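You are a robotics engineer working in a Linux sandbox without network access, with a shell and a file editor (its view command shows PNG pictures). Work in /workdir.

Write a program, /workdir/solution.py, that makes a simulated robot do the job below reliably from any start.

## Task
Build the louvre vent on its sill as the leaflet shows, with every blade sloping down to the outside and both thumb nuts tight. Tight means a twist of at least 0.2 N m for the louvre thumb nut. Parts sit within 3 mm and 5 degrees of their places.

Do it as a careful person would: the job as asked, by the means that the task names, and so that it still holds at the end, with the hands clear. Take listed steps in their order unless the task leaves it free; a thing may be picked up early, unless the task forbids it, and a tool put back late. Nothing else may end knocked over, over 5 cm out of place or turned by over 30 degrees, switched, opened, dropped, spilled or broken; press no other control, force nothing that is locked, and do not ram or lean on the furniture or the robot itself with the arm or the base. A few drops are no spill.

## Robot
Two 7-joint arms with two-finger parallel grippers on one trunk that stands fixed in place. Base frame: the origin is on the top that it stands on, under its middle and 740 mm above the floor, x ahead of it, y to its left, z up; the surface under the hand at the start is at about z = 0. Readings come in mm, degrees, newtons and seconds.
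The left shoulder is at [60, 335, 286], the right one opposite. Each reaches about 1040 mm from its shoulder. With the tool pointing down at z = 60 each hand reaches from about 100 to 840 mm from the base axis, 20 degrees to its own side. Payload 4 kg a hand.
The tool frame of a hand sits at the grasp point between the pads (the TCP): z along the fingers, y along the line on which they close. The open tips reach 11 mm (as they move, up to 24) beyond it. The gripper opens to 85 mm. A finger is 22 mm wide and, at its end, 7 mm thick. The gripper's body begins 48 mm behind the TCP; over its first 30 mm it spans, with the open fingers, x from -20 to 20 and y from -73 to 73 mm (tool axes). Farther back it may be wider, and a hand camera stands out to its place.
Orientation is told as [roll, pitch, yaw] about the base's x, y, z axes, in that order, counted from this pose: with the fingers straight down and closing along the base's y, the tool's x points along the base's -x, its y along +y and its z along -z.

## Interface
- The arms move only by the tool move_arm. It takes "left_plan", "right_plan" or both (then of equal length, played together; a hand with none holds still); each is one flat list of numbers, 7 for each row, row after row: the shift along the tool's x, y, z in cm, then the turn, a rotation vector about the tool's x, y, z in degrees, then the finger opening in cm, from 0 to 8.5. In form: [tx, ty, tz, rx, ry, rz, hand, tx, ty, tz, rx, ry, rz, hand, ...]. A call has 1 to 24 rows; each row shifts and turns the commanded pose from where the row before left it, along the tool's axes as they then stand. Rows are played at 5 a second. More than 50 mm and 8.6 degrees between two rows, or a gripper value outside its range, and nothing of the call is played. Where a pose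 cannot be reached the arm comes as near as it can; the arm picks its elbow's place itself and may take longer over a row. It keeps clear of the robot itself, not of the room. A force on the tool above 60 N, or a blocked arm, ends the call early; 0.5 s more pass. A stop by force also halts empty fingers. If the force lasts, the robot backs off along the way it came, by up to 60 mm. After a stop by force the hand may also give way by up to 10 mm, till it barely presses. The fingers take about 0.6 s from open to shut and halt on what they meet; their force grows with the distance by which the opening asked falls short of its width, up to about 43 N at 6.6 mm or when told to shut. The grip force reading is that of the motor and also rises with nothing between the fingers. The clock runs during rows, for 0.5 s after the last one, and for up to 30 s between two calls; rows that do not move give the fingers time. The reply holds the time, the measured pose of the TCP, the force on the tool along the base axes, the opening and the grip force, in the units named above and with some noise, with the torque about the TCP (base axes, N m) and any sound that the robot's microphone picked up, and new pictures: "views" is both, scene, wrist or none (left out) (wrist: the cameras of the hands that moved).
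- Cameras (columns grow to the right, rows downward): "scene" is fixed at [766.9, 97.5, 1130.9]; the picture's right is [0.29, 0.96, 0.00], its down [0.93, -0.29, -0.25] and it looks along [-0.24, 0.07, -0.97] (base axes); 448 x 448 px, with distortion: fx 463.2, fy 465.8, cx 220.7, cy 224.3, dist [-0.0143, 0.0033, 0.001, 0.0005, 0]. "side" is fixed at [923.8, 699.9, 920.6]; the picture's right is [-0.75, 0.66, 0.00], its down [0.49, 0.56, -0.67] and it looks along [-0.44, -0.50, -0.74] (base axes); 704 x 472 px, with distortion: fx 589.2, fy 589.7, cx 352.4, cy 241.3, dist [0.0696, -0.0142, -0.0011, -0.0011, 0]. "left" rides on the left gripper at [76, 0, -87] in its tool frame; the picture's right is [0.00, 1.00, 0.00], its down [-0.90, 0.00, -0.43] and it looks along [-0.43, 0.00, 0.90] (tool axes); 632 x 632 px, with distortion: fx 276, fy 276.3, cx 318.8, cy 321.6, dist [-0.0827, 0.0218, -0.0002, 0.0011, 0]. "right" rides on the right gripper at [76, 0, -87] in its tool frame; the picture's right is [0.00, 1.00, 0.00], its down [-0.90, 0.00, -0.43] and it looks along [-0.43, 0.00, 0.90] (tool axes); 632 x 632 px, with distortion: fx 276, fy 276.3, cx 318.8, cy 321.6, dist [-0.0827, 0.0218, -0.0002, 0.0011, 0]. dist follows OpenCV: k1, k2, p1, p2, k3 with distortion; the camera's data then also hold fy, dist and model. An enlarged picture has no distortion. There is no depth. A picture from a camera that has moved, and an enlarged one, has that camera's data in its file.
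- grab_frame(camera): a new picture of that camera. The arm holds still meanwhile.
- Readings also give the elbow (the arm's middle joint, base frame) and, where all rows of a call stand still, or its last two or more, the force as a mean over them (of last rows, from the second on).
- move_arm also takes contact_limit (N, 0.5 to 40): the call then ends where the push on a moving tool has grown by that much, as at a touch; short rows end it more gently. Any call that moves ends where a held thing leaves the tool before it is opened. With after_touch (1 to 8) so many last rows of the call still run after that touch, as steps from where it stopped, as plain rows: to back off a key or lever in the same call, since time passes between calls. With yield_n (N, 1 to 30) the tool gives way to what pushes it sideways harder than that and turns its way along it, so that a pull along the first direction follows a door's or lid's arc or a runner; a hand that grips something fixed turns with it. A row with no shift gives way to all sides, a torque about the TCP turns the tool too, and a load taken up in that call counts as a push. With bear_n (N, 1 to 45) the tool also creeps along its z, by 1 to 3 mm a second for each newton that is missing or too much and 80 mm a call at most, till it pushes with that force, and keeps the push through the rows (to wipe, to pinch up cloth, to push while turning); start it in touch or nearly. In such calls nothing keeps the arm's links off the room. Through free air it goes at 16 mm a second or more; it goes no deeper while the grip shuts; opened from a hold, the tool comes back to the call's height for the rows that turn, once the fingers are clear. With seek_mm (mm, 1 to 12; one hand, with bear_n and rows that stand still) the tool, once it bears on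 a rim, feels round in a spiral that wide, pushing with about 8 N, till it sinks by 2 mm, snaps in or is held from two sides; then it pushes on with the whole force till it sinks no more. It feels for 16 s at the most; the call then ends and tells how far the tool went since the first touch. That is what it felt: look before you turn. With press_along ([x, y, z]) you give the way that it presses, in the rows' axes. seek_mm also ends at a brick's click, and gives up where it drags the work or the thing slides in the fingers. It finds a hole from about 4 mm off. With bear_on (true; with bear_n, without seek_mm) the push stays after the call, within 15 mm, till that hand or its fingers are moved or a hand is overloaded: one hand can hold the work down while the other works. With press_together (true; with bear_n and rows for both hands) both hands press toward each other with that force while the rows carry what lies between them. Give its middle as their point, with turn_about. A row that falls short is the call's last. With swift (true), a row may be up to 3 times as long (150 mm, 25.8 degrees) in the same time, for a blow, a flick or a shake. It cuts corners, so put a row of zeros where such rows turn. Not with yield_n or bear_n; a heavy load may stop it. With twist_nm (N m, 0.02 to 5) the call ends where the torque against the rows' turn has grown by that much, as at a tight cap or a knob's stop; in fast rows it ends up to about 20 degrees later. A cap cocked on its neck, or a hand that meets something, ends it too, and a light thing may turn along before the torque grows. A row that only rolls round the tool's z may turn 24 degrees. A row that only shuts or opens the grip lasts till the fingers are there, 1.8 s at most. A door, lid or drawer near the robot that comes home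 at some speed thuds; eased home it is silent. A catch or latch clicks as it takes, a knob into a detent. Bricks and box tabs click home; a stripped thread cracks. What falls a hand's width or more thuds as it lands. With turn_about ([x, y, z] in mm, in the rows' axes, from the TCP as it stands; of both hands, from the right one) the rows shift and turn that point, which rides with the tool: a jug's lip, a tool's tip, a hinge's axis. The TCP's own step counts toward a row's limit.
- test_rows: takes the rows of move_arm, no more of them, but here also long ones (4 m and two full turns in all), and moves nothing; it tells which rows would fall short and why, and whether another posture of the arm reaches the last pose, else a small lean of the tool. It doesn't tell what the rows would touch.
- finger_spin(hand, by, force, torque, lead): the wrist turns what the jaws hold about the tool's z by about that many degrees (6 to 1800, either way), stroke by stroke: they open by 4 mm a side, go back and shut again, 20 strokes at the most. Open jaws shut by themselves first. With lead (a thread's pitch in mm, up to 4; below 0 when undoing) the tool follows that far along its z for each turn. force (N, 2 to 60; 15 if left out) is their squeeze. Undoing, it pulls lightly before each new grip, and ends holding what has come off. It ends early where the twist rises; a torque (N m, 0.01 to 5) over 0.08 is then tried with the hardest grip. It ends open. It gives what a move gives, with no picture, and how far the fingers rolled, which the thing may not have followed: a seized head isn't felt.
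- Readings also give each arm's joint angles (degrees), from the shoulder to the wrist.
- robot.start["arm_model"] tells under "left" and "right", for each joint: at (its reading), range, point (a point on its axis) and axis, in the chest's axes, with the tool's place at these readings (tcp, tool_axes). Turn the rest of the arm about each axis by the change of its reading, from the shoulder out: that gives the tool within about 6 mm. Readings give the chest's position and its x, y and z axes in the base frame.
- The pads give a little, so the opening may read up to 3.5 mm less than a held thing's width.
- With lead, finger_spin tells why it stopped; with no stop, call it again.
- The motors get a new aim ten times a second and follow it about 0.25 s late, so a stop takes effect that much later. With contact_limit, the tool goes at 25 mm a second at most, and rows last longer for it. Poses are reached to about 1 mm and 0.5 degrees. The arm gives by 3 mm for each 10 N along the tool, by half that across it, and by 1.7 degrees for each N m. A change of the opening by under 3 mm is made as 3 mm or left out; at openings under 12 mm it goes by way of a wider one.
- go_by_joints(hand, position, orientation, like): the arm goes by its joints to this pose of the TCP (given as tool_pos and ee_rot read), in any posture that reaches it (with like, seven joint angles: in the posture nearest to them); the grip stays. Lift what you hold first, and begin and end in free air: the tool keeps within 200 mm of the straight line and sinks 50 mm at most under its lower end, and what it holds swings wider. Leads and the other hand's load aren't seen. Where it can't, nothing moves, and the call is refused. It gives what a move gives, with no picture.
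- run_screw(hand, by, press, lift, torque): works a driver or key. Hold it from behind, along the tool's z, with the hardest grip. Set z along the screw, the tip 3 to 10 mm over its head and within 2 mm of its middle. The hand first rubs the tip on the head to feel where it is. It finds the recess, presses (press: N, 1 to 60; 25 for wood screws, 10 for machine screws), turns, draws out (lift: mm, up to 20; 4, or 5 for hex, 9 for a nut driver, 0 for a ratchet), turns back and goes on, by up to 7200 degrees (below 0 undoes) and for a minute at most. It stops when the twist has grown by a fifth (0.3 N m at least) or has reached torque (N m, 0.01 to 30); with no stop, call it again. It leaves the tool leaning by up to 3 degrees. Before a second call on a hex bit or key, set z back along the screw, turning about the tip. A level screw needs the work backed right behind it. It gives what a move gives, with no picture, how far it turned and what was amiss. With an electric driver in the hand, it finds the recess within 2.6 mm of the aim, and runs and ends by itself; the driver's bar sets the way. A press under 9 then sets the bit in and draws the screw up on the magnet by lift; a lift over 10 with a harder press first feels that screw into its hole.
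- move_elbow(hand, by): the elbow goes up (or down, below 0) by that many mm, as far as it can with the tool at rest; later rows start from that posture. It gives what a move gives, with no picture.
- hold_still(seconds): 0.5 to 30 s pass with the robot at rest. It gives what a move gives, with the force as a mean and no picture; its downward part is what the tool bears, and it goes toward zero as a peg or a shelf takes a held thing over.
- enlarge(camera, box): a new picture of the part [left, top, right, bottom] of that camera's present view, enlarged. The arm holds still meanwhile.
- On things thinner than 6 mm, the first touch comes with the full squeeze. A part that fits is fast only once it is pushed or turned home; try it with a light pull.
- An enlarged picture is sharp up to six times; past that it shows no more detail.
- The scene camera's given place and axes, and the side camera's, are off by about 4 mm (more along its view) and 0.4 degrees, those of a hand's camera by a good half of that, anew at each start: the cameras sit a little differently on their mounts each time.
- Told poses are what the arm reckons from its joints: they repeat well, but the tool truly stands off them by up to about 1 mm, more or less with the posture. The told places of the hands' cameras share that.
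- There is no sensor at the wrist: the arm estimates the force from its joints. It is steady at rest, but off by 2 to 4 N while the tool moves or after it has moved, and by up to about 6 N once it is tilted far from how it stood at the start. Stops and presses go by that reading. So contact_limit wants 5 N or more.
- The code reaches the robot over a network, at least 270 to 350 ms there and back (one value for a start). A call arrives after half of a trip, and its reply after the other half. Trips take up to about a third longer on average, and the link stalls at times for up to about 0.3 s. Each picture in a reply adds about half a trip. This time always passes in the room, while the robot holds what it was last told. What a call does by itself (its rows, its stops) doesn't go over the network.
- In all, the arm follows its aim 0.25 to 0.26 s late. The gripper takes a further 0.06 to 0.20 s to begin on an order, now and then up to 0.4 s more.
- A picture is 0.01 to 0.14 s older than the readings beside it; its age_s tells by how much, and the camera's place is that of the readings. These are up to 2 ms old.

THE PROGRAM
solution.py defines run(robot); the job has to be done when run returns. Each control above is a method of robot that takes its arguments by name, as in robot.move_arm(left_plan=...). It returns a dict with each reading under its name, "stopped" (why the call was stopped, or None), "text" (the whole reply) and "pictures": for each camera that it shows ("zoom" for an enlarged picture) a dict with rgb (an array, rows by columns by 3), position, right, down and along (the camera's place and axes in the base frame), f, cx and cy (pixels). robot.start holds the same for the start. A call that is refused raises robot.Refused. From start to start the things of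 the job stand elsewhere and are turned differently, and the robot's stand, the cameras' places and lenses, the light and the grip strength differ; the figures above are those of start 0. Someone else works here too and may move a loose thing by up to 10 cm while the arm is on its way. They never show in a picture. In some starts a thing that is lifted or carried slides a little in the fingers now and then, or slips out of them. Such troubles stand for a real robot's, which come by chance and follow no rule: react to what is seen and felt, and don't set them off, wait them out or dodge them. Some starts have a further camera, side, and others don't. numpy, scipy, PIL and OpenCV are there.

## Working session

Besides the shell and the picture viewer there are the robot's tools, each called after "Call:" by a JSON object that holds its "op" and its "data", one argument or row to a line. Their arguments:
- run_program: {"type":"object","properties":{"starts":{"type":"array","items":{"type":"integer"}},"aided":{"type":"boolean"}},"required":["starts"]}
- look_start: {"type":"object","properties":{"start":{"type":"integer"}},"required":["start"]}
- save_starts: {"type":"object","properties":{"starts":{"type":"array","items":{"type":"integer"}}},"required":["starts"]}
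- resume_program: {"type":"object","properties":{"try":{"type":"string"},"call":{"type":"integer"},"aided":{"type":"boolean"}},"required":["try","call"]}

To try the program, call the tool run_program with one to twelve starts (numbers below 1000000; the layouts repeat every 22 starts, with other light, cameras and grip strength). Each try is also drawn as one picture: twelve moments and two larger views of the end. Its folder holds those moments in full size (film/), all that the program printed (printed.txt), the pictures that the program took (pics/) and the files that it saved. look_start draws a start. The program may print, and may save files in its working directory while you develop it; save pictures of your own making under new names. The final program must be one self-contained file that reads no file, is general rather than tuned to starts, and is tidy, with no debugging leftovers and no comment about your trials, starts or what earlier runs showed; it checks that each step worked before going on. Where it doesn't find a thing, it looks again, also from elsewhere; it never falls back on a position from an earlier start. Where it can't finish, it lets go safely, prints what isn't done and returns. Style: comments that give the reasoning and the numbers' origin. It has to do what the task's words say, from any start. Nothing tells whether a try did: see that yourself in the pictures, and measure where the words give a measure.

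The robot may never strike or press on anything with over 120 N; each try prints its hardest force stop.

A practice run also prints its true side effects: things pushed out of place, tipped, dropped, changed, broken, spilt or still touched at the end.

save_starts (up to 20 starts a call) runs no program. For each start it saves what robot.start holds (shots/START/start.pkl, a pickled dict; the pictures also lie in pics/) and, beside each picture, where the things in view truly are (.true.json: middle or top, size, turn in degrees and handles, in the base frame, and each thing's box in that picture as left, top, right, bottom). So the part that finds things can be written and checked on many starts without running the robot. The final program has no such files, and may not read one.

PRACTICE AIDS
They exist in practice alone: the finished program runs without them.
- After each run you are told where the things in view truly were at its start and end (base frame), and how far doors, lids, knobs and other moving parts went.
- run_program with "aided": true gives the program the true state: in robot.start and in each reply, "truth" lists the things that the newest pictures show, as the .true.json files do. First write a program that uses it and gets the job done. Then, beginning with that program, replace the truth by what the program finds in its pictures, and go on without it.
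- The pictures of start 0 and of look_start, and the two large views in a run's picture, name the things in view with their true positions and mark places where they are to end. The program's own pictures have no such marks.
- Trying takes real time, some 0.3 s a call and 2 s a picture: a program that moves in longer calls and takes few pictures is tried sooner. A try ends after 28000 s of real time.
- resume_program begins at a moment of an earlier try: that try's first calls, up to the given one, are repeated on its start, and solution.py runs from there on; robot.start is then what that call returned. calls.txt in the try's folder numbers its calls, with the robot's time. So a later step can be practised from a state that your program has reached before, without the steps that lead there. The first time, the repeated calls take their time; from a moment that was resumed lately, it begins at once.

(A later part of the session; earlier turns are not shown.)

```bash
cd /workdir && cat src/c_vision.py
```

```text
# -------------------------------------------------------------------------------------- vision

BINS = 8    # edge directions told apart in the search
CAMERA_SLACK = (2.0, 2.0, 3.0, 0.3, 0.3, 0.3)   # how far a hand's camera may sit off its told pose


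class Picture:
    """One picture with its camera.  Work is done on the logarithm of the colours, so that an
    edge or a hue counts the same in shade as in light."""

    def __init__(self, data, wood=None, fix=np.eye(4)):
        self.told = pose(data['position'], Rotation.from_matrix(
            np.array([data['right'], data['down'], data['along']]).T).as_matrix())
        self.focal = np.array([data['f'], data.get('fy', data['f'])])
        self.centre = np.array([data['cx'], data['cy']])
        self.dist = data.get('dist')
        self.rgb = np.asarray(data['rgb'], np.float32)
        self.size = np.array(self.rgb.shape[1::-1])
        self.free = np.ones(self.rgb.shape[:2], np.uint8)   # 0 where the robot is in the way
        self.cache = {}
        self.set_fix(fix)
        self.wood = self.table_colour(wood)

    def set_fix(self, fix):
        self.frame = self.told @ fix
        self.eye = self.frame[:3, 3]

    def project(self, points, frame=None):
        frame = self.frame if frame is None else frame
        local = (points - frame[:3, 3]) @ frame[:3, :3]
        xy = np.clip(local[..., :2] / np.maximum(local[..., 2:], 1.0), -2, 2)
        if self.dist is not None:
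            k1, k2, p1, p2, k3 = self.dist
            x, y = xy[..., 0], xy[..., 1]
            r = x * x + y * y
            grow = 1 + r * (k1 + r * (k2 + r * k3))
            xy = np.stack([x * grow + 2 * p1 * x * y + p2 * (r + 2 * x * x),
                           y * grow + p1 * (r + 2 * y * y) + 2 * p2 * x * y], -1)
        return xy * self.focal + self.centre

    def scale(self, point):
        """Pixels per mm at a point."""
        return self.focal[0] / max((point - self.eye) @ self.frame[:3, 2], 30.0)

    def sample(self, image, uv, smooth=True):
        maps = np.ascontiguousarray(uv, np.float32).reshape(-1, uv.shape[-2], 2)
        out = cv2.remap(image, maps, None, cv2.INTER_LINEAR if smooth else cv2.INTER_NEAREST,
                        borderMode=cv2.BORDER_REPLICATE if smooth else cv2.BORDER_CONSTANT)
        return out.reshape(uv.shape[:-1] + image.shape[2:])

    def shows(self, points):
        uv = self.project(points)
        return (self.sample(self.free, uv, False) > 0) & ((uv > 3) & (uv < self.size - 4)).all(-1)

    def cover(self, corners):
        """Marks the outline of something that hides what lies behind it."""
        if ((corners - self.eye) @ self.frame[:3, 2]).max() > 0:
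            cv2.fillConvexPoly(self.free, cv2.convexHull(self.project(corners).astype(np.int32)), 0)

    def log(self, blur):
        if ('log', blur) not in self.cache:
            # The offset of 10 grey levels keeps the grain of black areas from counting as edges.
            self.cache['log', blur] = np.log(cv2.GaussianBlur(self.rgb, (0, 0), blur) + 10)
        return self.cache['log', blur]

    def table_colour(self, known):
        """The table's colour, against which all others are told: the warmest third of what lies
        in front of the robot, or what matches the hue that this camera is known to give it."""
        log = self.log(1.0)
        if known is None:
            grid = np.stack(np.meshgrid(np.arange(60, 620, 6.0), np.arange(-350, 400, 6.0), [0.0]), -1).reshape(-1, 3)
            colours = self.sample(log, self.project(grid))[self.shows(grid)]
            colours = colours if len(colours) > 200 else log[::6, ::6].reshape(-1, 3)
            warmth = colours @ [2, -1, -1]
            return np.median(colours[warmth >= np.percentile(warmth, 65)], 0)
        colours = log[::6, ::6].reshape(-1, 3) - known
        alike = np.abs(colours - colours[:, 1:2]).max(1) < 0.08
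        return known + (np.median(colours[alike, 1]) if alike.sum() > 300 else 0)

    def paint(self, colour):
        """How much each pixel looks like this colour, 0 to 1.  Against the table, the parts'
        red/green and blue/green ratios measure (logarithms): green -0.7, 0.1; holders -0.17, 0.4;
        blades -0.1, 0.2; brass 0, -0.4."""
        if colour not in self.cache:
            d = self.log(1.0) - self.wood.astype(np.float32)
            light, red, blue = d[..., 1], d[..., 0] - d[..., 1], d[..., 2] - d[..., 1]
            plain = ramp(red, -0.45, -0.3)
            self.cache[colour] = {
                'green': lambda: ramp(-red - 0.4 * blue, 0.1, 0.28),
                'black': lambda: plain * ramp(blue, 0.1, 0.24) * ramp(-light, 0.15, 0.55),
                'grey': lambda: plain * ramp(blue, 0.12, 0.26) * ramp(light, -1.1, -0.7),
                'cream': lambda: plain * ramp(blue - red, 0.08, 0.2) * ramp(-blue, -0.42, -0.32) * ramp(light, -0.6, 0.1),
                'paper': lambda: ramp(blue - red, 0.1, 0.22) * ramp(blue, 0.03, 0.12) * ramp(red, -0.3, -0.2),
                'brass': lambda: np.maximum(ramp(-blue, 0.08, 0.25), ramp(light, 0.45, 0.7)) * plain,
            }[colour]().astype(np.float32)
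        return self.cache[colour]

    def evidence(self, tolerance):
        """For each edge direction, how surely there is such an edge within this many pixels."""
        step = max(1, int(tolerance / 1.5))
        spread = int(round(tolerance / step))
        if (step, spread) not in self.cache:
            log = np.ascontiguousarray(self.log(max(0.8, 0.5 * step))[::step, ::step])
            gx, gy = cv2.Sobel(log, -1, 1, 0, scale=0.25), cv2.Sobel(log, -1, 0, 1, scale=0.25)
            xx, xy, yy = (gx * gx).mean(2), (gx * gy).mean(2), (gy * gy).mean(2)
            maps = []
            for a in np.arange(BINS) * np.pi / BINS:
                c, s = np.float32(np.cos(a)), np.float32(np.sin(a))
                across = np.maximum(c * c * xx + 2 * c * s * xy + s * s * yy, 0)
                edge = np.maximum(np.sqrt(across) - 1.5 * np.sqrt(np.maximum(xx + yy - across, 0)) - 0.015, 0)
                edge = edge / (edge + 0.07)
                if spread:
                    wide = cv2.dilate(edge, cv2.getStructuringElement(cv2.MORPH_ELLIPSE, (2 * spread + 1,) * 2))
                    edge = 0.7 * wide + 0.3 * cv2.blur(edge, (3, 3))
                maps.append(edge)
            self.cache[step, spread] = np.array(maps)
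        return self.cache[step, spread], step


def edge_samples(picture, shape, T, others=(), most=None):
    """The shape's visible edge samples: points, pixels, normals in the picture (pointing out of
    the shape where they are outline), whether they are outline, and their indices."""
    index, outline = shape.edges_seen(T, picture.eye, others)
    if most and len(index) > most:
        keep = np.linspace(0, len(index) - 1, most).astype(int)
        index, outline = index[keep], outline[keep]
    points = carry(T, shape.points[index])
    uv = picture.project(points)
    along = picture.project(points + 0.2 * shape.tangents[index] @ T[:3, :3].T) - uv
    normals = along[:, ::-1] * [1, -1] / np.maximum(np.linalg.norm(along, axis=1, keepdims=True), 1e-9)
    out = picture.project(points + 0.2 * shape.faces[index].sum(1) @ T[:3, :3].T) - uv
    normals[(normals * out).sum(1) < 0] *= -1
    return points, uv, normals, outline, index


def match(picture, shape, T, shifts, tolerance, others=()):
    """How well the shape fits the picture, 0 to 1, for each of these shifts (n, 3) of its pose.

    Edges count most; its colour has to fill the outline and to end there.  What is hidden or
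    outside the picture counts as a poor match, so that a clear view wins over a doubtful one."""
    points, uv, normals, outline, index = edge_samples(picture, shape, T, others, 160)
    if len(points) < 12:
        return np.zeros(len(shifts))
    scale = picture.scale(points.mean(0))
    maps, step = picture.evidence(tolerance * scale)

    def shifted(points, uv):
        rates = np.stack([picture.project(points + e) - uv for e in np.eye(3)], 1)
        return (uv[:, None] + shifts @ rates).astype(np.float32)

    def mean(values, uv, weights, unknown):
        seen = picture.sample(picture.free, uv, False)
        return weights @ np.where(seen, values, unknown) / max(weights.sum(), 1e-9)

    at = shifted(points, uv)
    bins = np.round(np.arctan2(normals[:, 1], normals[:, 0]) * BINS / np.pi).astype(int) % BINS
    cell = np.clip(np.rint(at / step).astype(np.int32), 0, np.array(maps.shape[:0:-1]) - 1)
    weights = shape.length[index] * np.where(shape.rim[index], 1.5, np.where(outline, 1.0, 0.6))
    edges = mean(maps[bins[:, None], cell[..., 1], cell[..., 0]], at, weights, 0.3)
    paint = picture.paint(shape.colour)
    body = carry(T, shape.inside)
    body = body[~blocked(body, picture.eye, others)]
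    fill = beyond = 0.5
    if len(body):
        within = shifted(body, picture.project(body))
        fill = mean(picture.sample(paint, within), within, np.ones(len(body)), 0.4)
    if outline.any():
        past = at[outline] + (normals[outline] * (2 + 2 * tolerance * scale))[:, None].astype(np.float32)
        beyond = mean(picture.sample(paint, past), past, np.ones(len(past)), 0.5)
    return edges * (0.35 + 0.65 * fill) * (1 - 0.3 * beyond)


def search(pictures, shape, T, axis, turns, plane, reach, step, others=()):
    """The best match among turns about an axis through the shape's middle and shifts of up to
    reach along the two directions of a plane.  Gives the score and the pose."""
    steps = np.arange(-round(reach / step), round(reach / step) + 1) * step
    shifts = np.array(list(itertools.product(steps, steps))) @ np.array(plane)
    middle = pose(carry(T, shape.middle))
    best = (-1.0, T)
    for degrees in turns:
        turned = middle @ turn(axis, degrees) @ inverse(middle) @ T
        scores = np.mean([match(p, shape, turned, shifts, 0.7 * step, others) for p in pictures], 0)
        if scores.max() > best[0]:
            best = (float(scores.max()), pose(shifts[scores.argmax()]) @ turned)
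    return best


def home_in(pictures, shape, T, axis, plane, reach, swing, others=(), finest=0.6):
    """search in ever finer steps, from a pose that is right within reach and swing."""
    middle = carry(T, shape.middle)
    finest = max(finest, 0.7 / max(p.scale(middle) for p in pictures))
    arm = np.linalg.norm(np.cross(carry(T, shape.corners) - middle, axis), axis=1).max()
    step = max(reach / 6, finest)
    while True:
        degrees = np.degrees(1.6 * step / arm)
        n = int(np.ceil(swing / degrees))
        turns = np.arange(-n, n + 1) * swing / max(n, 1)
        score, T = search(pictures, shape, T, axis, turns, plane, reach, step, others)
        if step <= finest:
            return score, T
        reach, swing, step = 1.5 * step, min(swing, 1.2 * degrees), max(step / 2.5, finest)


def proposals(pictures, shape, rest, middle, reach, count):
    """Poses on the table, within reach of middle, where the shape's colour fills its outline.

    The pictures are laid out on level planes, where moving the shape only shifts its points."""
    cell = 4.0 if shape.radius < 100 else 7.0
    pad = int(shape.radius / cell) + 6
    n = int(reach / cell)
    steps = np.arange(-n - pad, n + pad + 1) * cell
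    grid = np.stack(np.meshgrid(middle[0] + steps, middle[1] + steps, indexing='ij'), -1)
    rest = pose(-carry(rest, shape.middle) * [1, 1, 0]) @ rest
    inside, corners = carry(rest, shape.inside), carry(rest, shape.corners)
    (x0, y0, _), (x1, y1, top) = corners.min(0) - 9, corners.max(0) + [9, 9, 0]
    around = [(x, y, top) for s in np.linspace(0, 1, 5) for x, y in (
        (x0 + s * (x1 - x0), y0), (x0 + s * (x1 - x0), y1), (x0, y0 + s * (y1 - y0)), (x1, y0 + s * (y1 - y0)))]
    points = np.r_[inside, around]
    weights = np.r_[np.full(len(inside), 1 / len(inside)), np.full(len(around), -0.7 / len(around))]
    rise = max(8.0, top / 8)
    levels = np.round(points[:, 2] / rise).astype(int)
    planes = {}
    for level in set(levels):
        at = np.dstack([grid, np.full(grid.shape[:2], level * rise)])
        total, views = 0.02, 0.1
        for picture in pictures:
            uv = picture.project(at)
            # Steep views count most: in them things hide least of each other.
            seen = picture.sample(picture.free, uv, False) * unit(picture.eye - at)[..., 2] ** 4
            total, views = total + seen * picture.sample(picture.paint(shape.colour), uv), views + seen
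        planes[level] = cv2.blur((total / views).astype(np.float32), (2, 2))
    yaws = np.arange(0, 360, 30 if shape.radius < 40 else 15 if shape.radius < 100 else 6)
    scores = np.zeros((len(yaws), 2 * n + 1, 2 * n + 1), np.float32)
    for score, yaw in zip(scores, yaws):
        cells = np.round(carry(turn(Z, yaw), points)[:, :2] / cell).astype(int).clip(-pad, pad) + pad
        for (i, j), level, weight in zip(cells, levels, weights):
            score += np.float32(weight) * planes[level][i:i + 2 * n + 1, j:j + 2 * n + 1]
    best = scores.max(0)
    peaks = np.argwhere((best >= ndimage.maximum_filter(best, 7)) & (best > 0.12))
    peaks = sorted(peaks, key=lambda p: -best[tuple(p)])[:count]
    return [shift(*grid[i + pad, j + pad]) @ turn(Z, yaws[scores[:, i, j].argmax()]) @ rest for i, j in peaks]


def in_sight(picture, shape, T, others=()):
    """The share of the shape that the picture would show."""
    body = carry(T, shape.inside)
    return np.mean(picture.shows(body) & ~blocked(body, picture.eye, others))


def best_views(pictures, shape, T, others=(), most=3):
    """The pictures that show most of the shape, largest and from above."""
    middle = carry(T, shape.middle)
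    worth = [in_sight(p, shape, T, others) ** 2 * np.sqrt(min(p.scale(middle), 2)) * unit(p.eye - middle)[2]
             for p in pictures]
    return [pictures[k] for k in np.argsort(worth)[::-1][:most] if worth[k] > max(0.5 * max(worth), 0.1)]


def in_the_way(things, shape, T, pictures):
    """The solids of those things that may hide some of the shape in these pictures."""
    middle, solids = carry(T, shape.middle), []
    rays = np.concatenate([np.linspace(middle, middle + 400 * unit(p.eye - middle), 30) for p in pictures])
    for thing in things:
        if point_gaps(rays, thing.boxes()).min() < shape.radius + 15:
            solids += thing.solids()
    return solids


def detect(pictures, kind, middle, reach, count, rest=np.eye(4), things=()):
    """Up to count (score, pose) of a kind of thing that rests on the table, the best first.
    things: what is known to be there; it hides what is behind it and takes up its room."""
    shape = SHAPES[kind]
    small = shape.radius < 100
    found = []
    for T in proposals(pictures, shape, rest, middle, reach, 2 * count + 6):
        centre = carry(T, shape.middle)
        if any(point_gaps(centre[None], thing.boxes()).min() < 1 for thing in things if thing.kind != 'rack'):
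            continue
        views = best_views(pictures, shape, T, in_the_way(things, shape, T, pictures))
        if views:
            others = in_the_way(things, shape, T, views)
            swing = 0 if kind == 'nut' and T[2, 2] ** 2 > 0.9 else 180 if small else 9
            for flip in (0, 180) if kind == 'sill' else (0,):
                found.append(home_in(views, shape, T @ turn(Z, flip), Z, (X, Y), 12 if small else 30, swing, others, 1.0))
    kept = []
    for score, T in sorted(found, key=lambda f: -f[0]):
        taken = [(kind, other) for _, other in kept] + [(t.kind, t.pose) for t in things if t.kind != 'rack']
        if not any(overlap(kind, T, *other) for other in taken):
            kept.append((score, T))
    return kept[:count]


def find_leaflet(pictures):
    """The leaflet's pose, by the layout of its print: the outline alone is too often hidden.
    Gives also by what factor that pose beats the best one elsewhere."""
    x, up = np.meshgrid(np.arange(-200, 201, 12.5), np.arange(10, 300, 17.0))
    ink = np.clip(sum(share * ramp(x, a - 6, a + 6) * ramp(-x, -b - 6, -b + 6) * ramp(up, c - 6, c + 6)
                      * ramp(-up, -d - 6, -d + 6) for a, b, c, d, share in PRINT), 0, 1)
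    ink -= ndimage.gaussian_filter(ink, 1.8)
    points = carry(LEAN_BACK, np.dstack([x, 0 * x, up]))
    cell, pad = 7.0, 42
    grid = np.stack(np.meshgrid(np.arange(-350 - pad * cell, 950 + pad * cell, cell),
                                np.arange(-750 - pad * cell, 750 + pad * cell, cell), indexing='ij'), -1)
    n, m = grid.shape[0] - 2 * pad, grid.shape[1] - 2 * pad
    planes = np.zeros((len(points),) + grid.shape[:2], np.float32)
    for plane, row in zip(planes, points):
        for picture in pictures:
            at = np.dstack([grid, np.full(grid.shape[:2], row[0, 2])])
            light = picture.sample(picture.log(1.5), picture.project(at))[..., 1]
            plane += picture.shows(at) * np.tanh(3 * (cv2.GaussianBlur(light, (0, 0), 3.5) - light))
    yaws = np.arange(0, 360, 3)
    scores = np.zeros((len(yaws), n, m), np.float32)
    for score, yaw in zip(scores, yaws):
        cells = np.round(carry(turn(Z, yaw), points)[..., :2] / cell).astype(int) + pad
        for row, k in zip(*np.nonzero(np.abs(ink) > 0.12)):
            i, j = cells[row, k]
            score += np.float32(ink[row, k]) * planes[row, i:i + n, j:j + m]
    k, i, j = np.unravel_index(scores.argmax(), scores.shape)
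    best = scores.max()
    scores[:, max(i - 6, 0):i + 7, max(j - 6, 0):j + 7] = 0
    return shift(*grid[i + pad, j + pad]) @ turn(Z, yaws[k]), best / scores.max()


def overlap(kind_a, A, kind_b, B):
    a, b = move_boxes(A, SHAPES[kind_a].boxes), move_boxes(B, SHAPES[kind_b].boxes)
    margin = 8 if kind_a == kind_b == 'blade' else -5
    return box_gaps(np.repeat(a, len(b), 0), np.tile(b, (len(a), 1))).min() < margin


def edges_across(picture, uv, normals, span, width):
    """The edges within span pixels along each normal: their offsets and strengths, (n, k) each."""
    step = max(0.5, span / 14)
    t = np.arange(-16, 17) * step
    sideways = np.linspace(-width, width, 5)[:, None, None, None] * (normals[:, None, ::-1] * [1, -1])
    colours = np.exp(picture.log(max(0.6, round(0.8 * step, 1))))
    profile = picture.sample(colours, uv[:, None] + t[:, None] * normals[:, None] + sideways).mean(0)
    slope = np.linalg.norm(profile[:, 2:] - profile[:, :-2], axis=-1)
    before, here, after = slope[:, :-2], slope[:, 1:-1], slope[:, 2:]
    peak = (here > before) & (here >= after)
    offsets = t[2:-2] + step * np.where(peak, (before - after) / np.minimum(2 * (before + after - 2 * here), -1e-6), 0)
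    contrast = np.maximum(here / np.linalg.norm(profile[:, 2:-2], axis=-1) - 0.012, 0)
    return offsets, peak * contrast / (contrast + 0.08)


def refine(pictures, shape, T, slack, span, others=(), calibrate=False):
    """Least-squares fit of the shape's edges to the pictures, from a pose that is right within
    span mm.  slack: how far the pose may be off along and about the shape's own axes (0: not at
    all).  With calibrate, the camera's seat on the hand is fitted too.

    Gives the pose and the share of the visible edges that was found on it."""
    first, pivot = T, pose(shape.middle)
    prior = np.r_[np.maximum(slack, 1e-4), CAMERA_SLACK if calibrate else np.full(6, 1e-4)]
    share = 0.0
    for blur in span * 0.5 ** np.arange(1, max(2.5, np.log2(span / 0.12))):
        lines = []
        for picture in pictures:
            points, uv, normals, outline, index = edge_samples(picture, shape, T, others)
            keep = picture.shows(points) if len(points) else []
            if np.sum(keep) < 5:
                continue
            points, uv, normals, index = points[keep], uv[keep], normals[keep], index[keep]
            scale = picture.scale(points.mean(0))
            sigma = max(blur * scale, 0.5)
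            offsets, strengths = edges_across(picture, uv, normals, 3 * sigma, min(0.4 * shape.length.mean() * scale, 8))
            # How each point's place across its edge changes with the pose and with the camera's seat.
            pull = np.stack([((picture.project(points + 0.1 * e) - uv) * normals).sum(1) for e in np.eye(3)], 1) * 10
            rates = [sign * np.c_[pull @ F[:3, :3], np.radians(np.cross(points - F[:3, 3], pull)) @ F[:3, :3]]
                     for sign, F in ((1, T @ pivot), (-1, picture.frame))]
            # A picture's errors are not independent: it counts as 40 points at the most.
            worth = np.where(outline[keep] | shape.rim[index], 1.0, 0.6) * min(1, 40 / len(points))
            lines.append((np.hstack(rates), offsets, strengths, np.full(len(points), sigma), worth))
        if not lines:
            return T, 0.0
        rates, offsets, strengths, sigma, worth = (np.concatenate(a) for a in zip(*lines))
        fix = inverse(pictures[0].told) @ pictures[0].frame
        gone = np.r_[apart(first @ pivot, T @ pivot), apart(np.eye(4), fix) * calibrate]
        change = np.zeros(12)
        for _ in range(6):
            near = strengths * np.exp(-0.5 * ((offsets - (rates @ change)[:, None]) / sigma[:, None]) ** 2)
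            total = near.sum(1)
            weights = worth * total / (total + 0.15) / sigma ** 2
            change = np.linalg.solve((rates.T * weights) @ rates + np.diag(prior ** -2.0),
                                     (rates.T * weights) @ ((near * offsets).sum(1) / (total + 1e-9)) - gone / prior ** 2)
        share = float(worth @ (total > 0.1) / worth.sum())
        T = T @ pivot @ twist(change[:6]) @ inverse(pivot)
        if calibrate:
            for picture in pictures:
                picture.set_fix(fix @ twist(change[6:]))
    return T, share
```

```bash
cd /workdir && cat src/d_arm.py
```

```text
# ----------------------------------------------------------------------------------------- arms

CEILING = 205.0     # nothing on the table but the leaflet stands higher than the studs
CAMERA = pose((76, 0, -87), np.array([Y, unit((-0.902, 0, -0.432)), unit((-0.432, 0, 0.902))]).T)
# The pole in the robot's middle with its clamp, and the arms' bases (measured in pictures).
POLE = np.array([box((-20, 20), (-20, 20), (0, 1200)), box((-46, 46), (-46, 46), (0, 130))])
BASES = np.array([box((14, 106), (s * 284, s * 376), (0, 300)) for s in (1, -1)])
# The arm that is not at work waits out to its own side, well above the table.
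PARKED = {s: pose((117, s * 655, 380), turn(Z, 180)[:3, :3] @ DOWN) for s in (1, -1)}
PARKING = {s: box((0, 170), (s * 265, s * 730), (230, 770))[None] for s in (1, -1)}


def tip_reach(gap):
    """How far the finger tips stand beyond the TCP: they swing on links 57 mm long."""
    return np.sqrt(57.15 ** 2 - (gap / 2 - 5.4) ** 2) - 32.6


@functools.cache
def hand_boxes(gap):
    """The gripper in its tool frame, measured in pictures of it from the side.  The first two
    boxes are the pads; the first seven are what its own camera sees."""
    tip, half = tip_reach(gap), gap / 2
    return np.array([box((-11, 11), (s * half, s * (half + 12)), (tip - 40, tip)) for s in (-1, 1)] + [
        box((-15, 15), (s * half, s * (half + 32)), (tip - 62, tip - 40)) for s in (-1, 1)] + [
        box((-19, 19), (s * max(half - 10, 0), s * (half + 42)), (-52, min(tip - 60, -39))) for s in (-1, 1)] + [
        box((-19, 19), (-63 - gap / 8, 63 + gap / 8), (-103, -49)),     # palm and links
        box((-54, -30), (-18, 18), (-122, -85)),                        # the box opposite the camera
        box((-13, 13), (-14, 14), (-26, 0), CAMERA @ turn(Z, 90)),      # the camera
        box((-38, 72), (-12, 12), (-135, -100)),                        # its stalk
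        box((35, 80), (-44, 44), (-168, -138))])                        # the housing above it


def hand_clearance(poses, boxes, obstacles, floor=0.0, most=40.0):
    """The least gap, up to most, between boxes that ride on the tool and the obstacles or the floor."""
    moved = move_boxes(poses, boxes)
    lowest = moved[..., 2] - (np.abs(moved[..., 12:15]) * moved[..., 3:6]).sum(-1)
    least = np.minimum(lowest.min(1) - floor, most)
    flat = moved.reshape(-1, 15)
    if len(obstacles):
        i, k = np.nonzero(point_gaps(flat[:, :3], obstacles) < most + np.linalg.norm(flat[:, 3:6], axis=1)[:, None])
        if len(i):
            np.minimum.at(least, i // len(boxes), box_gaps(flat[i], obstacles[k]))
    return least


class Chain:
    """One arm's kinematics, from the model that the robot gives.  Works on rows of joint angles."""

    def __init__(self, model, chest):
        self.at = np.array(model['at'], float)
        self.low, self.high = np.array(model['range'], float).T
        self.point = carry(chest, model['point'])
        self.axis = unit(model['axis']) @ chest[:3, :3].T
        self.tool = chest @ pose(model['tcp'], Rotation.from_matrix(np.array(model['tool_axes']).T).as_matrix())
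        # With all joints at zero the arm stands straight up; its axes are then along z, y, z, ...
        tool, points, axes = (a[0] for a in self.forward(np.zeros((1, 7))))
        self.sign = np.sign(axes[np.arange(7), [2, 1, 2, 1, 2, 1, 2]])
        self.upright = tool[:3, :3].round()
        self.shoulder = np.r_[points[0, :2], points[1, 2]]
        self.upper, self.fore, self.hand = np.diff([points[1, 2], points[3, 2], points[5, 2], tool[2, 3]])

    def forward(self, q):
        """Tool poses, and each joint's point and axis."""
        n = len(q)
        turns = Rotation.from_rotvec(((q - self.at)[..., None] * self.axis).reshape(-1, 3), degrees=True)
        turns = turns.as_matrix().reshape(n, 7, 3, 3)
        T = np.tile(np.eye(4), (n, 1, 1))
        points, axes = np.zeros((2, n, 7, 3))
        for j in range(7):
            points[:, j] = T[:, :3, :3] @ self.point[j] + T[:, :3, 3]
            axes[:, j] = T[:, :3, :3] @ self.axis[j]
            T[:, :3, :3] = T[:, :3, :3] @ turns[:, j]
            T[:, :3, 3] = points[:, j] - T[:, :3, :3] @ self.point[j]
        return T @ self.tool, points, axes

    def follow(self, q, goals, rounds=3):
        """Least joint motion from q to the goal poses, as the arm itself does it, and what is left over."""
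        for k in range(rounds + 1):
            T, points, axes = self.forward(q)
            miss = np.c_[(goals[:, :3, 3] - T[:, :3, 3]) / 300,
                         Rotation.from_matrix(goals[:, :3, :3] @ T[:, :3, :3].swapaxes(1, 2)).as_rotvec()]
            if k == rounds:
                return q, 300 * np.linalg.norm(miss, axis=1)
            J = np.concatenate([np.cross(axes, T[:, None, :3, 3] - points) / 300, axes], 2)
            step = J @ np.linalg.solve(J.swapaxes(1, 2) @ J + 4e-4 * np.eye(6), miss[..., None])
            q = q + np.degrees(step[..., 0]).clip(-25, 25)

    def postures(self, goals, swivel):
        """Joint angles for the goal poses with the elbow swung out of the upright by swivel degrees."""
        def about(axis, a):
            return Rotation.from_rotvec(a[:, None] * axis).as_matrix()

        wrist = goals[:, :3, 3] - self.hand * goals[:, :3, 2] - self.shoulder
        far = np.linalg.norm(wrist, axis=1).clip(150, self.upper + self.fore - 1)[:, None]
        line = unit(wrist)
        side = unit(np.cross(Z, line) + 1e-9)
        a = np.radians(swivel)[:, None]
        ahead = (self.upper ** 2 - self.fore ** 2 + far ** 2) / (2 * far)
        elbow = ahead * line + np.sqrt(np.maximum(self.upper ** 2 - ahead ** 2, 0)) * (
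            np.cos(a) * np.cross(line, side) + np.sin(a) * side)
        back = np.where((elbow[:, :2] * wrist[:, :2]).sum(1) < 0, -1, 1)
        q1 = np.arctan2(back * elbow[:, 1], back * elbow[:, 0])
        q2 = back * np.arccos(unit(elbow)[:, 2])
        R = about(Z, q1) @ about(Y, q2)
        fore = (unit(far * line - elbow)[:, None] @ R)[:, 0]
        q3, q4 = np.arctan2(fore[:, 1], fore[:, 0]), np.arccos(fore[:, 2].clip(-1, 1))
        M = (R @ about(Z, q3) @ about(Y, q4)).swapaxes(1, 2) @ goals[:, :3, :3] @ self.upright.T
        bend = np.where(M[:, 0, 2] < -0.3 * np.abs(M[:, 1, 2]), -1, 1)
        q5, q7 = np.arctan2(bend * M[:, 1, 2], bend * M[:, 0, 2]), np.arctan2(bend * M[:, 2, 1], -bend * M[:, 2, 0])
        q6 = bend * np.arccos(M[:, 2, 2].clip(-1, 1))
        return self.follow(np.degrees(np.c_[q1, q2, q3, q4, q5, q6, q7]) * self.sign, goals, 5)

    def spare(self, q):
        """Degrees left to the nearest joint limit; a nearly straight elbow counts as one."""
        return np.minimum(np.minimum(q - self.low, self.high - q).min(-1), (q[..., 3] - 12) / 2)

    def balls(self, q):
        """Tool poses, and the links as balls: middles (n, k, 3) and radii; upper arm first."""
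        T, points, _ = self.forward(q)
        ends = (points[:, 1], points[:, 3], points[:, 5], T[:, :3, 3] - 128 * T[:, :3, 2])
        middles, radii = [], []
        for a, b, n, radius, joint in zip(ends, ends[1:], (7, 7, 7), (48, 44, 41), (60, 50, 44)):
            middles += [a + (b - a) * k / n for k in range(1, n + 1)]
            radii += [radius] * (n - 1) + [joint]
        return T, np.stack(middles, 1), np.array(radii, float)


class Arm:
    """One arm: where it is, where it was told to be, and its moves."""

    def __init__(self, robot, name):
        start = robot.start
        self.robot, self.name, self.side = robot, name, 1 if name == 'left' else -1
        self.chain = Chain(start['arm_model'][name], pose(start['chest position'], np.array(start['chest axes']).T))
        self.lens = Picture(start['pictures'][name])
        self.fix = np.eye(4)    # from the camera's told pose to its true one
        self.wood = None        # the table's colour in this camera
        self.offset = np.eye(4)         # from the tool's readings to where its camera's place puts it
        self.load = np.zeros((0, 15))   # what it holds, as boxes in the tool frame
        self.parked = False
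        self.read(start)
        self.aim, self.opening = self.tool, 85.0

    def read(self, reply):
        def get(key):
            return np.array(reply[f'{self.name}_{key}'], float)

        axes = Rotation.from_euler('xyz', get('ee_rot'), degrees=True).as_matrix() @ DOWN
        self.tool = self.offset @ pose(get('tool_pos'), axes)
        self.q, self.force, self.moment = get('joint angles'), get('ft_force'), get('moment')
        self.gap = float(get('finger_gap'))
        return reply

    def picture(self, around=None):
        """A new picture from the hand's camera; with around, an enlargement that takes in these points."""
        if around is None:
            reply = self.robot.grab_frame(camera=self.name)
        else:
            uv = self.lens.project(around, self.tool @ CAMERA).clip(0, self.lens.size)
            half = np.clip(np.ptp(uv, axis=0).max() / 2 + 12, 53, self.lens.size.min() / 2)    # 53: six times
            middle = np.clip((uv.min(0) + uv.max(0)) / 2, half, self.lens.size - half)
            reply = self.robot.enlarge(camera=self.name, box=[int(v) for v in np.r_[middle - half, middle + half]])
        picture = Picture(reply['pictures'][self.name if around is None else 'zoom'], self.wood, self.fix)
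        self.wood = picture.wood if self.wood is None else self.wood
        # The tool's readings and the camera's told place differ by about a millimetre that changes
        # slowly with the posture.  Things are placed by pictures, so the camera's word holds.
        change = pose(carry(picture.told, -CAMERA[:3, 3] @ CAMERA[:3, :3]) - self.tool[:3, 3])
        self.offset, self.tool, self.aim = change @ self.offset, change @ self.tool, change @ self.aim
        return picture

    def settle(self):
        """In free air, what the arm is off its aim by stays the same over a short way: so the next
        move is reckoned from where it truly is."""
        self.aim = self.tool

    def boxes(self):
        """The arm as an obstacle for the other one."""
        T, middles, radii = self.chain.balls(self.q[None])
        links = [box(*(m[:, None] + [-r, r])) for m, r in zip(middles[0], radii + 10)]
        return np.r_[links, move_boxes(T[0], np.r_[hand_boxes(round(self.gap)), self.load])]

    def link_clearance(self, q, obstacles, floor=0.0):
        """Tool poses, and the least gap between the links and the obstacles, the floor, the arm's
        own base or the room behind the robot, of which nothing is known."""
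        T, middles, radii = self.chain.balls(q)
        flat = middles.reshape(-1, 3)
        own, other = BASES[::self.side, None]
        gaps = point_gaps(flat, np.r_[obstacles, other]).min(1).reshape(len(q), -1) - radii
        gaps[:, 9:] = np.minimum(gaps, point_gaps(flat, own).reshape(len(q), -1) - radii)[:, 9:]
        gaps = np.minimum(gaps, np.minimum(middles[..., 2] - floor, middles[..., 0] + 330) - radii)
        folded = np.linalg.norm(middles[:, -1, None] - middles[:, :4], axis=-1).min(1) - 130
        return T, np.minimum(gaps.min(1), folded)

    def rows(self, goals, opening, step):
        rows, at = [], self.aim
        for goal in goals:
            n = int(max(1, np.ceil(distance(at, goal) / step), np.ceil(angle(at, goal) / min(8.0, step / 4))))
            for a, b in itertools.pairwise([between(at, goal, k / n) for k in range(n + 1)]):
                rows.append(np.r_[apart(a, b) * [0.1, 0.1, 0.1, 1, 1, 1], opening / 10])
            at = goal
        return rows

    def move(self, *goals, opening=None, step=30.0, rest=0, **options):
        """Straight moves through the goal poses, then rest rows standing still.  Gives why the
        move was stopped, or None."""
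        self.opening = self.opening if opening is None else opening
        rows = self.rows(goals, self.opening, step) + [np.r_[np.zeros(6), self.opening / 10]] * rest
        goal = goals[-1] if goals else self.aim
        for k in range(0, len(rows), 24):
            plan = [float(v) for v in np.concatenate(rows[k:k + 24])]
            self.reply = self.read(self.robot.move_arm(**{f'{self.name}_plan': plan}, **options))
            if self.reply['stopped']:
                self.aim = self.tool
                return self.reply['stopped']
        # An arm that falls short carries on from where it is, not from what it was told.
        short = distance(self.tool, goal) > 8 or angle(self.tool, goal) > 3
        self.aim = self.tool if short else goal
        return 'the arm fell short' if short else None

    def go_by_joints(self, q):
        goal = self.chain.forward(q[None])[0][0]
        self.reply = self.read(self.robot.go_by_joints(
            hand=self.name, position=goal[:3, 3].tolist(), like=q.tolist(),
            orientation=Rotation.from_matrix(goal[:3, :3] @ DOWN).as_euler('xyz', degrees=True).tolist()))
        self.aim, self.parked = self.tool, False
        if self.reply['stopped'] or distance(self.tool, goal) > 10:
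            raise Trouble(f'the {self.name} arm was stopped on its way: {self.reply["stopped"]}')


def line_of(goals, step):
    """Poses along the straight moves through the goals, at most step apart."""
    lines = [(a, b, int(max(distance(a, b) / step, angle(a, b) / 8)) + 1) for a, b in itertools.pairwise(goals)]
    return np.array([between(a, b, k / n) for a, b, n in lines for k in range(n)] + [goals[-1]])


def posture_merit(arm, q, miss, obstacles):
    """1 with 20 degrees left at every joint and 30 mm round the links; 0 or less will not do."""
    gap = arm.link_clearance(q, obstacles)[1]
    return np.min([(arm.chain.spare(q) - 4) / 16, (gap - 6) / 24, np.where(miss < 1, 1, -1)], 0).clip(None, 1)


def best_posture(arm, tools, obstacles):
    """The posture in which to begin the straight moves through these tool poses, and its merit."""
    swivel = np.array([0.0, -15, 15, -30, 30, -50, 50])
    first, miss = arm.chain.postures(np.tile(tools[0], (len(swivel), 1, 1)), swivel)
    q, merit = first, posture_merit(arm, first, miss, obstacles)
    for T in line_of(tools, 35)[1:]:
        if merit.max() <= 0:
            break
        was = q
        q, miss = arm.chain.follow(q, np.tile(T, (len(q), 1, 1)), 2)
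        # Joints that have to swing far for a short step are near a singular posture.
        merit = np.min([merit, posture_merit(arm, q, miss, obstacles), (45 - np.abs(q - was).max(1)) / 30], 0)
    merit *= 1 - np.abs(swivel) / 400
    return first[merit.argmax()], merit.max()


def route(arm, goal, obstacles, random, floor=CEILING, margin=25.0):
    """Postures that lead to the goal posture through free air above the floor height."""
    boxes = np.r_[hand_boxes(round(arm.gap)), arm.load]
    tall = obstacles[[box_corners(b)[:, 2].max() > floor for b in obstacles]]
    around = np.r_[tall, BASES]

    def gaps(q):
        T, links = arm.link_clearance(q, tall, floor)
        upright = np.where(T[:, 2, 2] < -0.3, 99, -99)   # what is held is not swung about
        return np.min([links, hand_clearance(T, boxes, around, floor), upright], 0)

    ends = np.array([arm.q, goal])
    at_ends = gaps(ends)

    def steps(a, b):
        return np.linspace(a, b, int(np.abs(b - a).max() / 3) + 2)

    def free(a, b):
        # Near an end that is itself close to something, the margin may be that small.
        q = steps(a, b)
        need = (at_ends - 1.5 + 0.5 * np.abs(q[:, None] - ends).max(2)).min(1)
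        return (gaps(q) > np.minimum(need, margin)).all()

    def raised(q, by):
        T = arm.chain.forward(q[None])[0]
        return arm.chain.follow(q[None], shift(z=by) @ T)[0][0].clip(arm.chain.low + 3, arm.chain.high - 3)

    def tree_search():
        trees = [[(arm.q, None)], [(goal, None)]]
        for k in range(1500):
            target = raised(ends[0] + random.random() * (ends[1] - ends[0]), 80)
            target = (target + random.normal(0, 10 + k / 25, 7)).clip(arm.chain.low + 6, arm.chain.high - 6)
            linked = []
            for tree in trees:
                near = int(np.argmin([np.linalg.norm((q - target)[:6]) for q, _ in tree]))
                for share in (1, 0.4, 0.15):
                    q = tree[near][0] + share * (target - tree[near][0])
                    if free(tree[near][0], q):
                        tree.append((q, near))
                        linked.append(share == 1)
                        break
            if linked == [True, True]:
                halves = [[], []]
                for tree, half in zip(trees, halves):
                    node = len(tree) - 1
                    while node is not None:
                        half.append(tree[node][0])
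                        node = tree[node][1]
                return halves[0][::-1] + halves[1][1:]
        raise Trouble(f'no free way for the {arm.name} arm')

    simple = [[arm.q, goal]] + [[arm.q, raised(ends.mean(0), h), goal] for h in (50, 100, 170)]
    simple += [[arm.q, raised(arm.q, h), raised(goal, h), goal] for h in (50, 100, 170)]
    way = next((w for w in simple if all(free(a, b) for a, b in itertools.pairwise(w))), None) or tree_search()
    short = [way[0]]
    while len(way) > 1:
        k = next(k for k in range(len(way) - 1, 0, -1) if k == 1 or free(way[0], way[k]))
        way = way[k:]
        short.append(way[0])

    def pieces(a, b):
        # go_by_joints takes only ways that keep within 200 mm of straight and sink 50 mm at most.
        p = arm.chain.forward(np.linspace(a, b, 9))[0][:, :3, 3]
        bulge = np.linalg.norm(p - np.linspace(p[0], p[-1], 9), axis=1).max()
        if bulge < 140 and p[:, 2].min() > min(p[0, 2], p[-1, 2]) - 30:
            return [b]
        return pieces(a, (a + b) / 2) + pieces((a + b) / 2, b)

    return [q for a, b in itertools.pairwise(short) for q in pieces(a, b)]
```

```bash
cd /workdir && cat src/e_plan.py src/f_job.py
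```

```text
# ------------------------------------------------------------------------------ grasps and ways

HIGH = CEILING + 28     # hands and what they hold travel with their lowest point up here
SHOULDER = np.array([60.0, 330, 286])
WRIST = 309.5           # from the TCP back to the wrist joint
WRIST_REACH = 685.0     # from the shoulder, with the elbow still bent by 40 degrees
STEEPEST = 62.0         # the most that the tool may lean from straight down

Grasp = collections.namedtuple('Grasp', 'tool width opening merit')     # tool: in the part's frame
Way = collections.namedtuple('Way', 'poses merit')                      # the part's poses; the last is its place
Plan = collections.namedtuple('Plan', 'merit arm start grasp way pick place')    # pick, place: postures


def pinches(point, closing, width, room, straight, leans, beyond, merit=1.0):
    """Grasps round a point, both ways round, leant about the closing line from the straight
    approach, with the tips that far beyond the point and room to spare on either side."""
    grasps = []
    for lean, side in itertools.product(leans, (1, -1)):
        z = turn(closing, lean)[:3, :3] @ straight
        tool = pose(point + (beyond - tip_reach(width)) * z, np.array([np.cross(side * closing, z), side * closing, z]).T)
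        grasps.append(Grasp(tool, width, min(width + 2 * room, 85), merit))
    return grasps


def grasps_of(kind):
    """All ways to hold a part.  Those of low merit serve for a part that has fallen over."""
    around = range(0, 360, 5)
    if kind.endswith('holder'):
        return pinches(20 * Z, Y, 40, 8, -Z, around, 8)
    if kind == 'blade':
        return [g for x in (0, -25, 25, -50, 50) for lean in (0, -15, 15, -30, 30)
                for g in pinches(x * X + 35 * Z, Y, 4, 8, -Z, [lean], 10, 1 - abs(x) / 150 - abs(lean) / 150)]
    if kind == 'channel':
        return pinches(np.array([-3, 0, 145]), Y, 45, 8, -Z, range(-30, 31, 15), 15)
    if kind == 'head':
        # Held 20 mm off its middle, one of its holes is in the hand camera's view.
        return [g for x in (-20, 20) for g in pinches(x * X + 6 * Z, Y, 52, 8, -Z, [0], 3.5) if g.tool[0, 0] * x > 0]
    return [g for yaw in range(0, 180, 30) for g in pinches(11 * Z, turn(Z, yaw)[:3, 1], 26.4, 8, -Z, [0], 7)]


def blade_seat(level, lean=45.0):
    """A blade with its lower edge in the holders' notch (at y -14, z 4), leaning to the inside."""
    return shift(0, -14, SILL_TOP + level * PITCH + 4) @ turn(X, lean) @ shift(z=2) @ turn(X, -2 * lean)


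def ways_to(kind, side, level):
    """The ways by which a part may come to its place, in the sill's frame."""
    if kind.endswith('holder'):
        return [Way([shift(side * POST_X, 0, STUD_TOP + 4), shift(side * POST_X, 0, SILL_TOP + level * PITCH)], 1.0)]
    if kind == 'blade':
        # Where the hand has no room to lean all the way, the blade tips onto its ledges as it is let go.
        return [Way([shift(z=40) @ blade_seat(level, lean) @ turn(Z, yaw), blade_seat(level, lean) @ turn(Z, yaw)], merit)
                for lean, merit in ((45, 1.0), (35, 0.75), (25, 0.5)) for yaw in (0, 180)]
    if kind == 'channel':
        seat = shift(side * (POST_X - 4), 0, SILL_TOP) @ turn(Z, 90 + 90 * side)
        return [Way([seat @ shift(-35, 0, 1.5), seat], 1.0)]
    if kind == 'head':
        return [Way([shift(z=STUD_TOP + 4) @ turn(Z, yaw), shift(z=HEAD_FOOT) @ turn(Z, yaw)], 1.0) for yaw in (0, 180)]
    return [Way([shift(side * POST_X, 0, z) @ turn(Z, yaw) for z in (STUD_TOP + 4, HEAD_FOOT + 12)], 1.0)
            for yaw in range(0, 360, 30)]


def lean_of(tool):
    return float(np.degrees(np.arccos(np.clip(-tool[2, 2], -1, 1))))


def held_boxes(shape, grasp):
    return move_boxes(inverse(grasp.tool), shape.boxes)


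def lifted(tool, boxes):
    """The pose straight above, from which the hand and these boxes on it can travel.  Far from
    both shoulders the hand leans back up there, or the arm would be too short."""
    toward = SHOULDER * [1, np.sign(tool[1, 3]), 1] - tool[:3, 3]
    for lean in range(0, 31, 5):
        T = pose(tool[:3, 3], turn(unit(np.cross(Z, toward)), lean)[:3, :3] @ tool[:3, :3])
        T = shift(z=max(HIGH - hand_clearance(T[None], boxes, (), most=np.inf)[0], 10)) @ T
        if np.linalg.norm(carry(T, -WRIST * Z) - toward - tool[:3, 3]) < WRIST_REACH:
            break
    return T


def way_in(shape, grasp, poses):
    """The tool's poses as it brings a part through these poses from the height of travel."""
    tools = [T @ grasp.tool for T in poses]
    return [lifted(tools[0], np.r_[hand_boxes(grasp.width), held_boxes(shape, grasp)])] + tools


def way_out(grasp, tool):
    """The open hand's poses as it leaves a part: a finger under the part is drawn out first."""
    clear = tool @ shift(z=-30) if abs(tool[2, 1]) > 0.2 else shift(z=30) @ tool
    return [tool, clear, lifted(clear, hand_boxes(grasp.opening))]


def room_for(grasp, tools, obstacles):
    """How freely the hand passes through these poses: 1 with room to spare, 0 where it would touch.
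    The pads often have to come close to something; that must not hide how close the rest comes."""
    poses = line_of(tools, 14)
    boxes = hand_boxes(grasp.opening)
    pads = np.r_[boxes[:2], hand_boxes(grasp.width)[:2]]
    if hand_clearance(poses, pads, ()).min() < 0.9:
        return 0.0
    close = hand_clearance(poses, pads, obstacles, -np.inf, 10).min()
    wide = hand_clearance(poses, boxes[2:], obstacles, 0, 22).min()
    return float(np.sqrt(ramp(close, 1, 8) * ramp(wide, 4, 22)))


def plans(arms, kind, starts, ways, obstacles):
    """The choices of an arm, a start pose, a grasp and a way that bring a part to its place, best
    first.  Each check can only lower a choice's merit, so only the leading choice is checked on."""
    shape, grasps = SHAPES[kind], grasps_of(kind)

    @functools.cache
    def path(g, s=None, w=None):
        tools = way_in(shape, grasps[g], [starts[s]] if w is None else ways[w].poses)
        return tools if w is None else tools + way_out(grasps[g], tools[-1])[1:]

    @functools.cache
    def room(g, **end):
        return room_for(grasps[g], path(g, **end), np.r_[obstacles, BASES])

    @functools.cache
    def posture(a, g, **end):
        other = PARKING[-arms[a].side]
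        q, merit = best_posture(arms[a], path(g, **end), np.r_[obstacles, other])
        return q, merit * room_for(grasps[g], path(g, **end), other)

    choices = []
    for g, grasp in enumerate(grasps):
        leans = [[lean_of(T @ grasp.tool) for T in poses] for poses in (starts, [way.poses[-1] for way in ways])]
        for (s, first), (w, last) in itertools.product(*([(k, v) for k, v in enumerate(x) if v < STEEPEST] for x in leans)):
            choices += [(-grasp.merit * ways[w].merit * (1 - (first / 100) ** 2), 0, a, s, g, w) for a in range(len(arms))]
    heapq.heapify(choices)
    while choices:
        merit, checked, a, s, g, w = heapq.heappop(choices)
        if checked == 4:
            yield Plan(-merit, arms[a], starts[s], grasps[g], ways[w], posture(a, g, s=s)[0], posture(a, g, w=w)[0])
            continue
        end = {'w': w} if checked % 2 else {'s': s}
        factor = room(g, **end) if checked < 2 else np.sqrt(max(posture(a, g, **end)[1], 0))
        if factor > 0:
            heapq.heappush(choices, (merit * factor, checked + 1, a, s, g, w))


def viewpoints(target, far):
    """Tool poses whose camera has the target that far off, in the part of its picture that is free
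    of the fingers."""
    poses = []
    for (lean, bearing), roll in itertools.product([(0, 0)] + [(28, b) for b in range(0, 360, 60)], range(0, 360, 45)):
        axes = turn(Z, bearing) @ turn(Y, lean) @ turn(Z, roll - bearing) @ pose(axes=DOWN)
        poses.append(pose(target) @ axes @ shift(z=-far) @ turn(Y, 8) @ pose(-CAMERA[:3, 3]))
    return np.array(poses)


# ------------------------------------------------------------------------------ knowing the table

KIT = {'channel': 2, 'head': 1, 'grey holder': 4, 'black holder': 4, 'nut': 2}
LEAFLET_TOP = 265.0


class Table:
    """What is where on the table, and the arms' ways above it."""

    def __init__(self, robot):
        self.robot = robot
        self.arms = [Arm(robot, 'left'), Arm(robot, 'right')]
        self.random = np.random.default_rng(0)
        self.things = []        # all that is known, but for what a hand holds
        self.loose = []         # those of them that are still to be fitted
        self.floor = LEAFLET_TOP    # the height that travel keeps above; lower once the leaflet is found
        self.sill = None

    def others(self, thing):
        return [t for t in self.things if t is not thing]

    def obstacles(self, without=None):
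        return np.concatenate([POLE] + [t.boxes() for t in self.others(without)])

    def other_arm(self, arm):
        return self.arms[arm is self.arms[0]]

    def travel(self, arm, posture):
        """Takes the arm to a posture above all things, the other arm having made room."""
        self.park(self.other_arm(arm))
        self.swing(arm, posture)

    def swing(self, arm, posture):
        obstacles = np.r_[self.obstacles(), self.other_arm(arm).boxes()]
        for q in route(arm, posture, obstacles, self.random, self.floor):
            arm.go_by_joints(q)

    def park(self, arm):
        if not arm.parked:
            self.swing(arm, best_posture(arm, [PARKED[arm.side]], POLE)[0])
            arm.parked = True

    def mask(self, picture, own=None):
        """Marks where the robot hides the table in a picture, taken by the own arm or a fixed camera."""
        for arm in self.arms:
            hand = hand_boxes(round(arm.gap))
            boxes = move_boxes(arm.tool, np.r_[hand[:7], arm.load]) if arm is own else arm.boxes()
            pole = [box((-20, 20), (-20, 20), (z, z + 100)) for z in range(0, 800, 100)]
            for b in np.r_[boxes, BASES, POLE[1:], pole]:
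                picture.cover(box_corners(b))
        return picture

    def look(self, arm, around=None):
        return self.mask(arm.picture(around), arm)

    def view(self, arm, target, far, used):
        """A picture of the target from that far, with the hand turned as unlike the used tool
        poses as it can be; the new pose is added to them.  None if the arm cannot get there."""
        obstacles = np.r_[self.obstacles(), PARKING[-arm.side]]
        poses = viewpoints(target, far)
        poses = poses[hand_clearance(poses, np.r_[hand_boxes(85), arm.load], np.r_[obstacles, BASES], self.floor) > 28]
        if not len(poses):
            return None
        q, miss = arm.chain.postures(poses, np.zeros(len(poses)))
        merit = posture_merit(arm, q, miss, obstacles)
        fresh = [min([angle(T, U) for U in used] + [120]) if used else 120 - lean_of(T) - abs(p[6]) / 20 for T, p in zip(poses, q)]
        best = np.argmax(merit.clip(0) * (np.array(fresh) + 1))
        if merit[best] < 0.3:
            return None
        self.travel(arm, q[best])
        used.append(poses[best])
        return self.look(arm)

    def survey(self):
        """Finds the sill, the leaflet and all parts, and the cameras' true seats on the hands."""
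        for arm in self.arms:
            if arm.tool[2, 3] < 330:
                arm.move(pose(np.r_[arm.tool[:2, 3], 330], arm.tool[:3, :3]), contact_limit=15)
        # A picture from 460 mm up takes in half a metre square or more: four cover what the arms reach.
        seen = {arm: [self.view(arm, np.array([x, arm.side * y, 0]), 460, []) for x, y in ((280, 130), (480, 330))]
                for arm in self.arms}
        seen = {arm: [p for p in pictures if p] for arm, pictures in seen.items()}
        pictures = sum(seen.values(), [])
        found = detect(pictures, 'sill', (350, 0), 550, 1)
        if not found:
            raise Trouble('the sill is nowhere to be seen')
        self.sill = Thing('sill', found[0][1])
        self.things.append(self.sill)
        for arm in self.arms[::-1]:
            used = []
            close = [self.view(arm, self.sill.middle(), 330, used) for _ in range(4)]
            seen[arm] += [p for p in close if p]
            self.calibrate(arm, seen[arm])
        pictures = sum(seen.values(), [])
        leaflet, lead = find_leaflet(pictures)
        leaflet, share = refine(pictures, SHAPES['leaflet'], leaflet, (8, 8, 0, 0, 0, 3), 14)
        self.note('leaflet', lead, share)
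        self.things.append(Thing('leaflet', leaflet))
        self.floor = CEILING
        for kind, count in [('rack', 1), *KIT.items()]:
            found = detect(pictures, kind, self.sill.middle(), 560, count + 1, things=self.things)
            self.note(kind, [round(s, 2) for s, _ in found])
            for score, T in found[:count]:
                self.things.append(Thing(kind, T))
                if kind == 'rack':
                    self.things += [Thing('blade', T @ shift(0, y, RACK_FLOOR)) for y in SLOTS]
        self.loose = [t for t in self.things if t.kind in KIT or t.kind == 'blade']
        for part in self.loose:
            self.locate(part, best_views(pictures, part.shape, part.pose, self.hiding(part, pictures)), 4)

    def calibrate(self, arm, pictures):
        """Fits the sill and the camera's seat together: seen from all sides, only the true seat
        puts the sill in one place."""
        shape = self.sill.shape
        fits = []
        for flip in (0, 180):
            for picture in pictures:
                picture.set_fix(np.eye(4))
            T = home_in(pictures, shape, self.sill.pose @ turn(Z, flip), Z, (X, Y), 9, 2, finest=1.5)[1]
            T, share = refine(pictures, shape, T, (5, 5, 0.5, 0, 0, 2), 8, calibrate=True)
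            fits.append((share, T, inverse(pictures[0].told) @ pictures[0].frame))
        share, self.sill.pose, arm.fix = max(fits, key=lambda f: f[0])
        self.note('calibration', arm.name, [f[0] for f in fits], apart(np.eye(4), self.sill.pose), apart(np.eye(4), arm.fix))
        for picture in pictures:
            picture.set_fix(arm.fix)

    def note(self, *what):
        pass

    def hiding(self, thing, pictures):
        return in_the_way(self.others(thing), thing.shape, thing.pose, pictures)

    def locate(self, part, pictures, reach):
        """Fits a resting part within reach of where it was.  False if it is not there."""
        if not pictures:
            return False
        others = self.hiding(part, pictures)
        swing = 0 if part.kind == 'nut' else np.degrees(reach / part.shape.radius)
        score, T = home_in(pictures, part.shape, part.pose, Z, (X, Y), reach, swing, others)
        upright = np.abs(T[2, :3])
        T, share = refine(pictures, part.shape, T, np.r_[2 * (1 - upright), 2 * upright * (swing > 0)], 2, others)
        self.note('locate', part.kind, score, share, apart(part.pose, T))
        if score > 0.25 and share > 0.6:
            part.pose = T
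            return True
        return False
```

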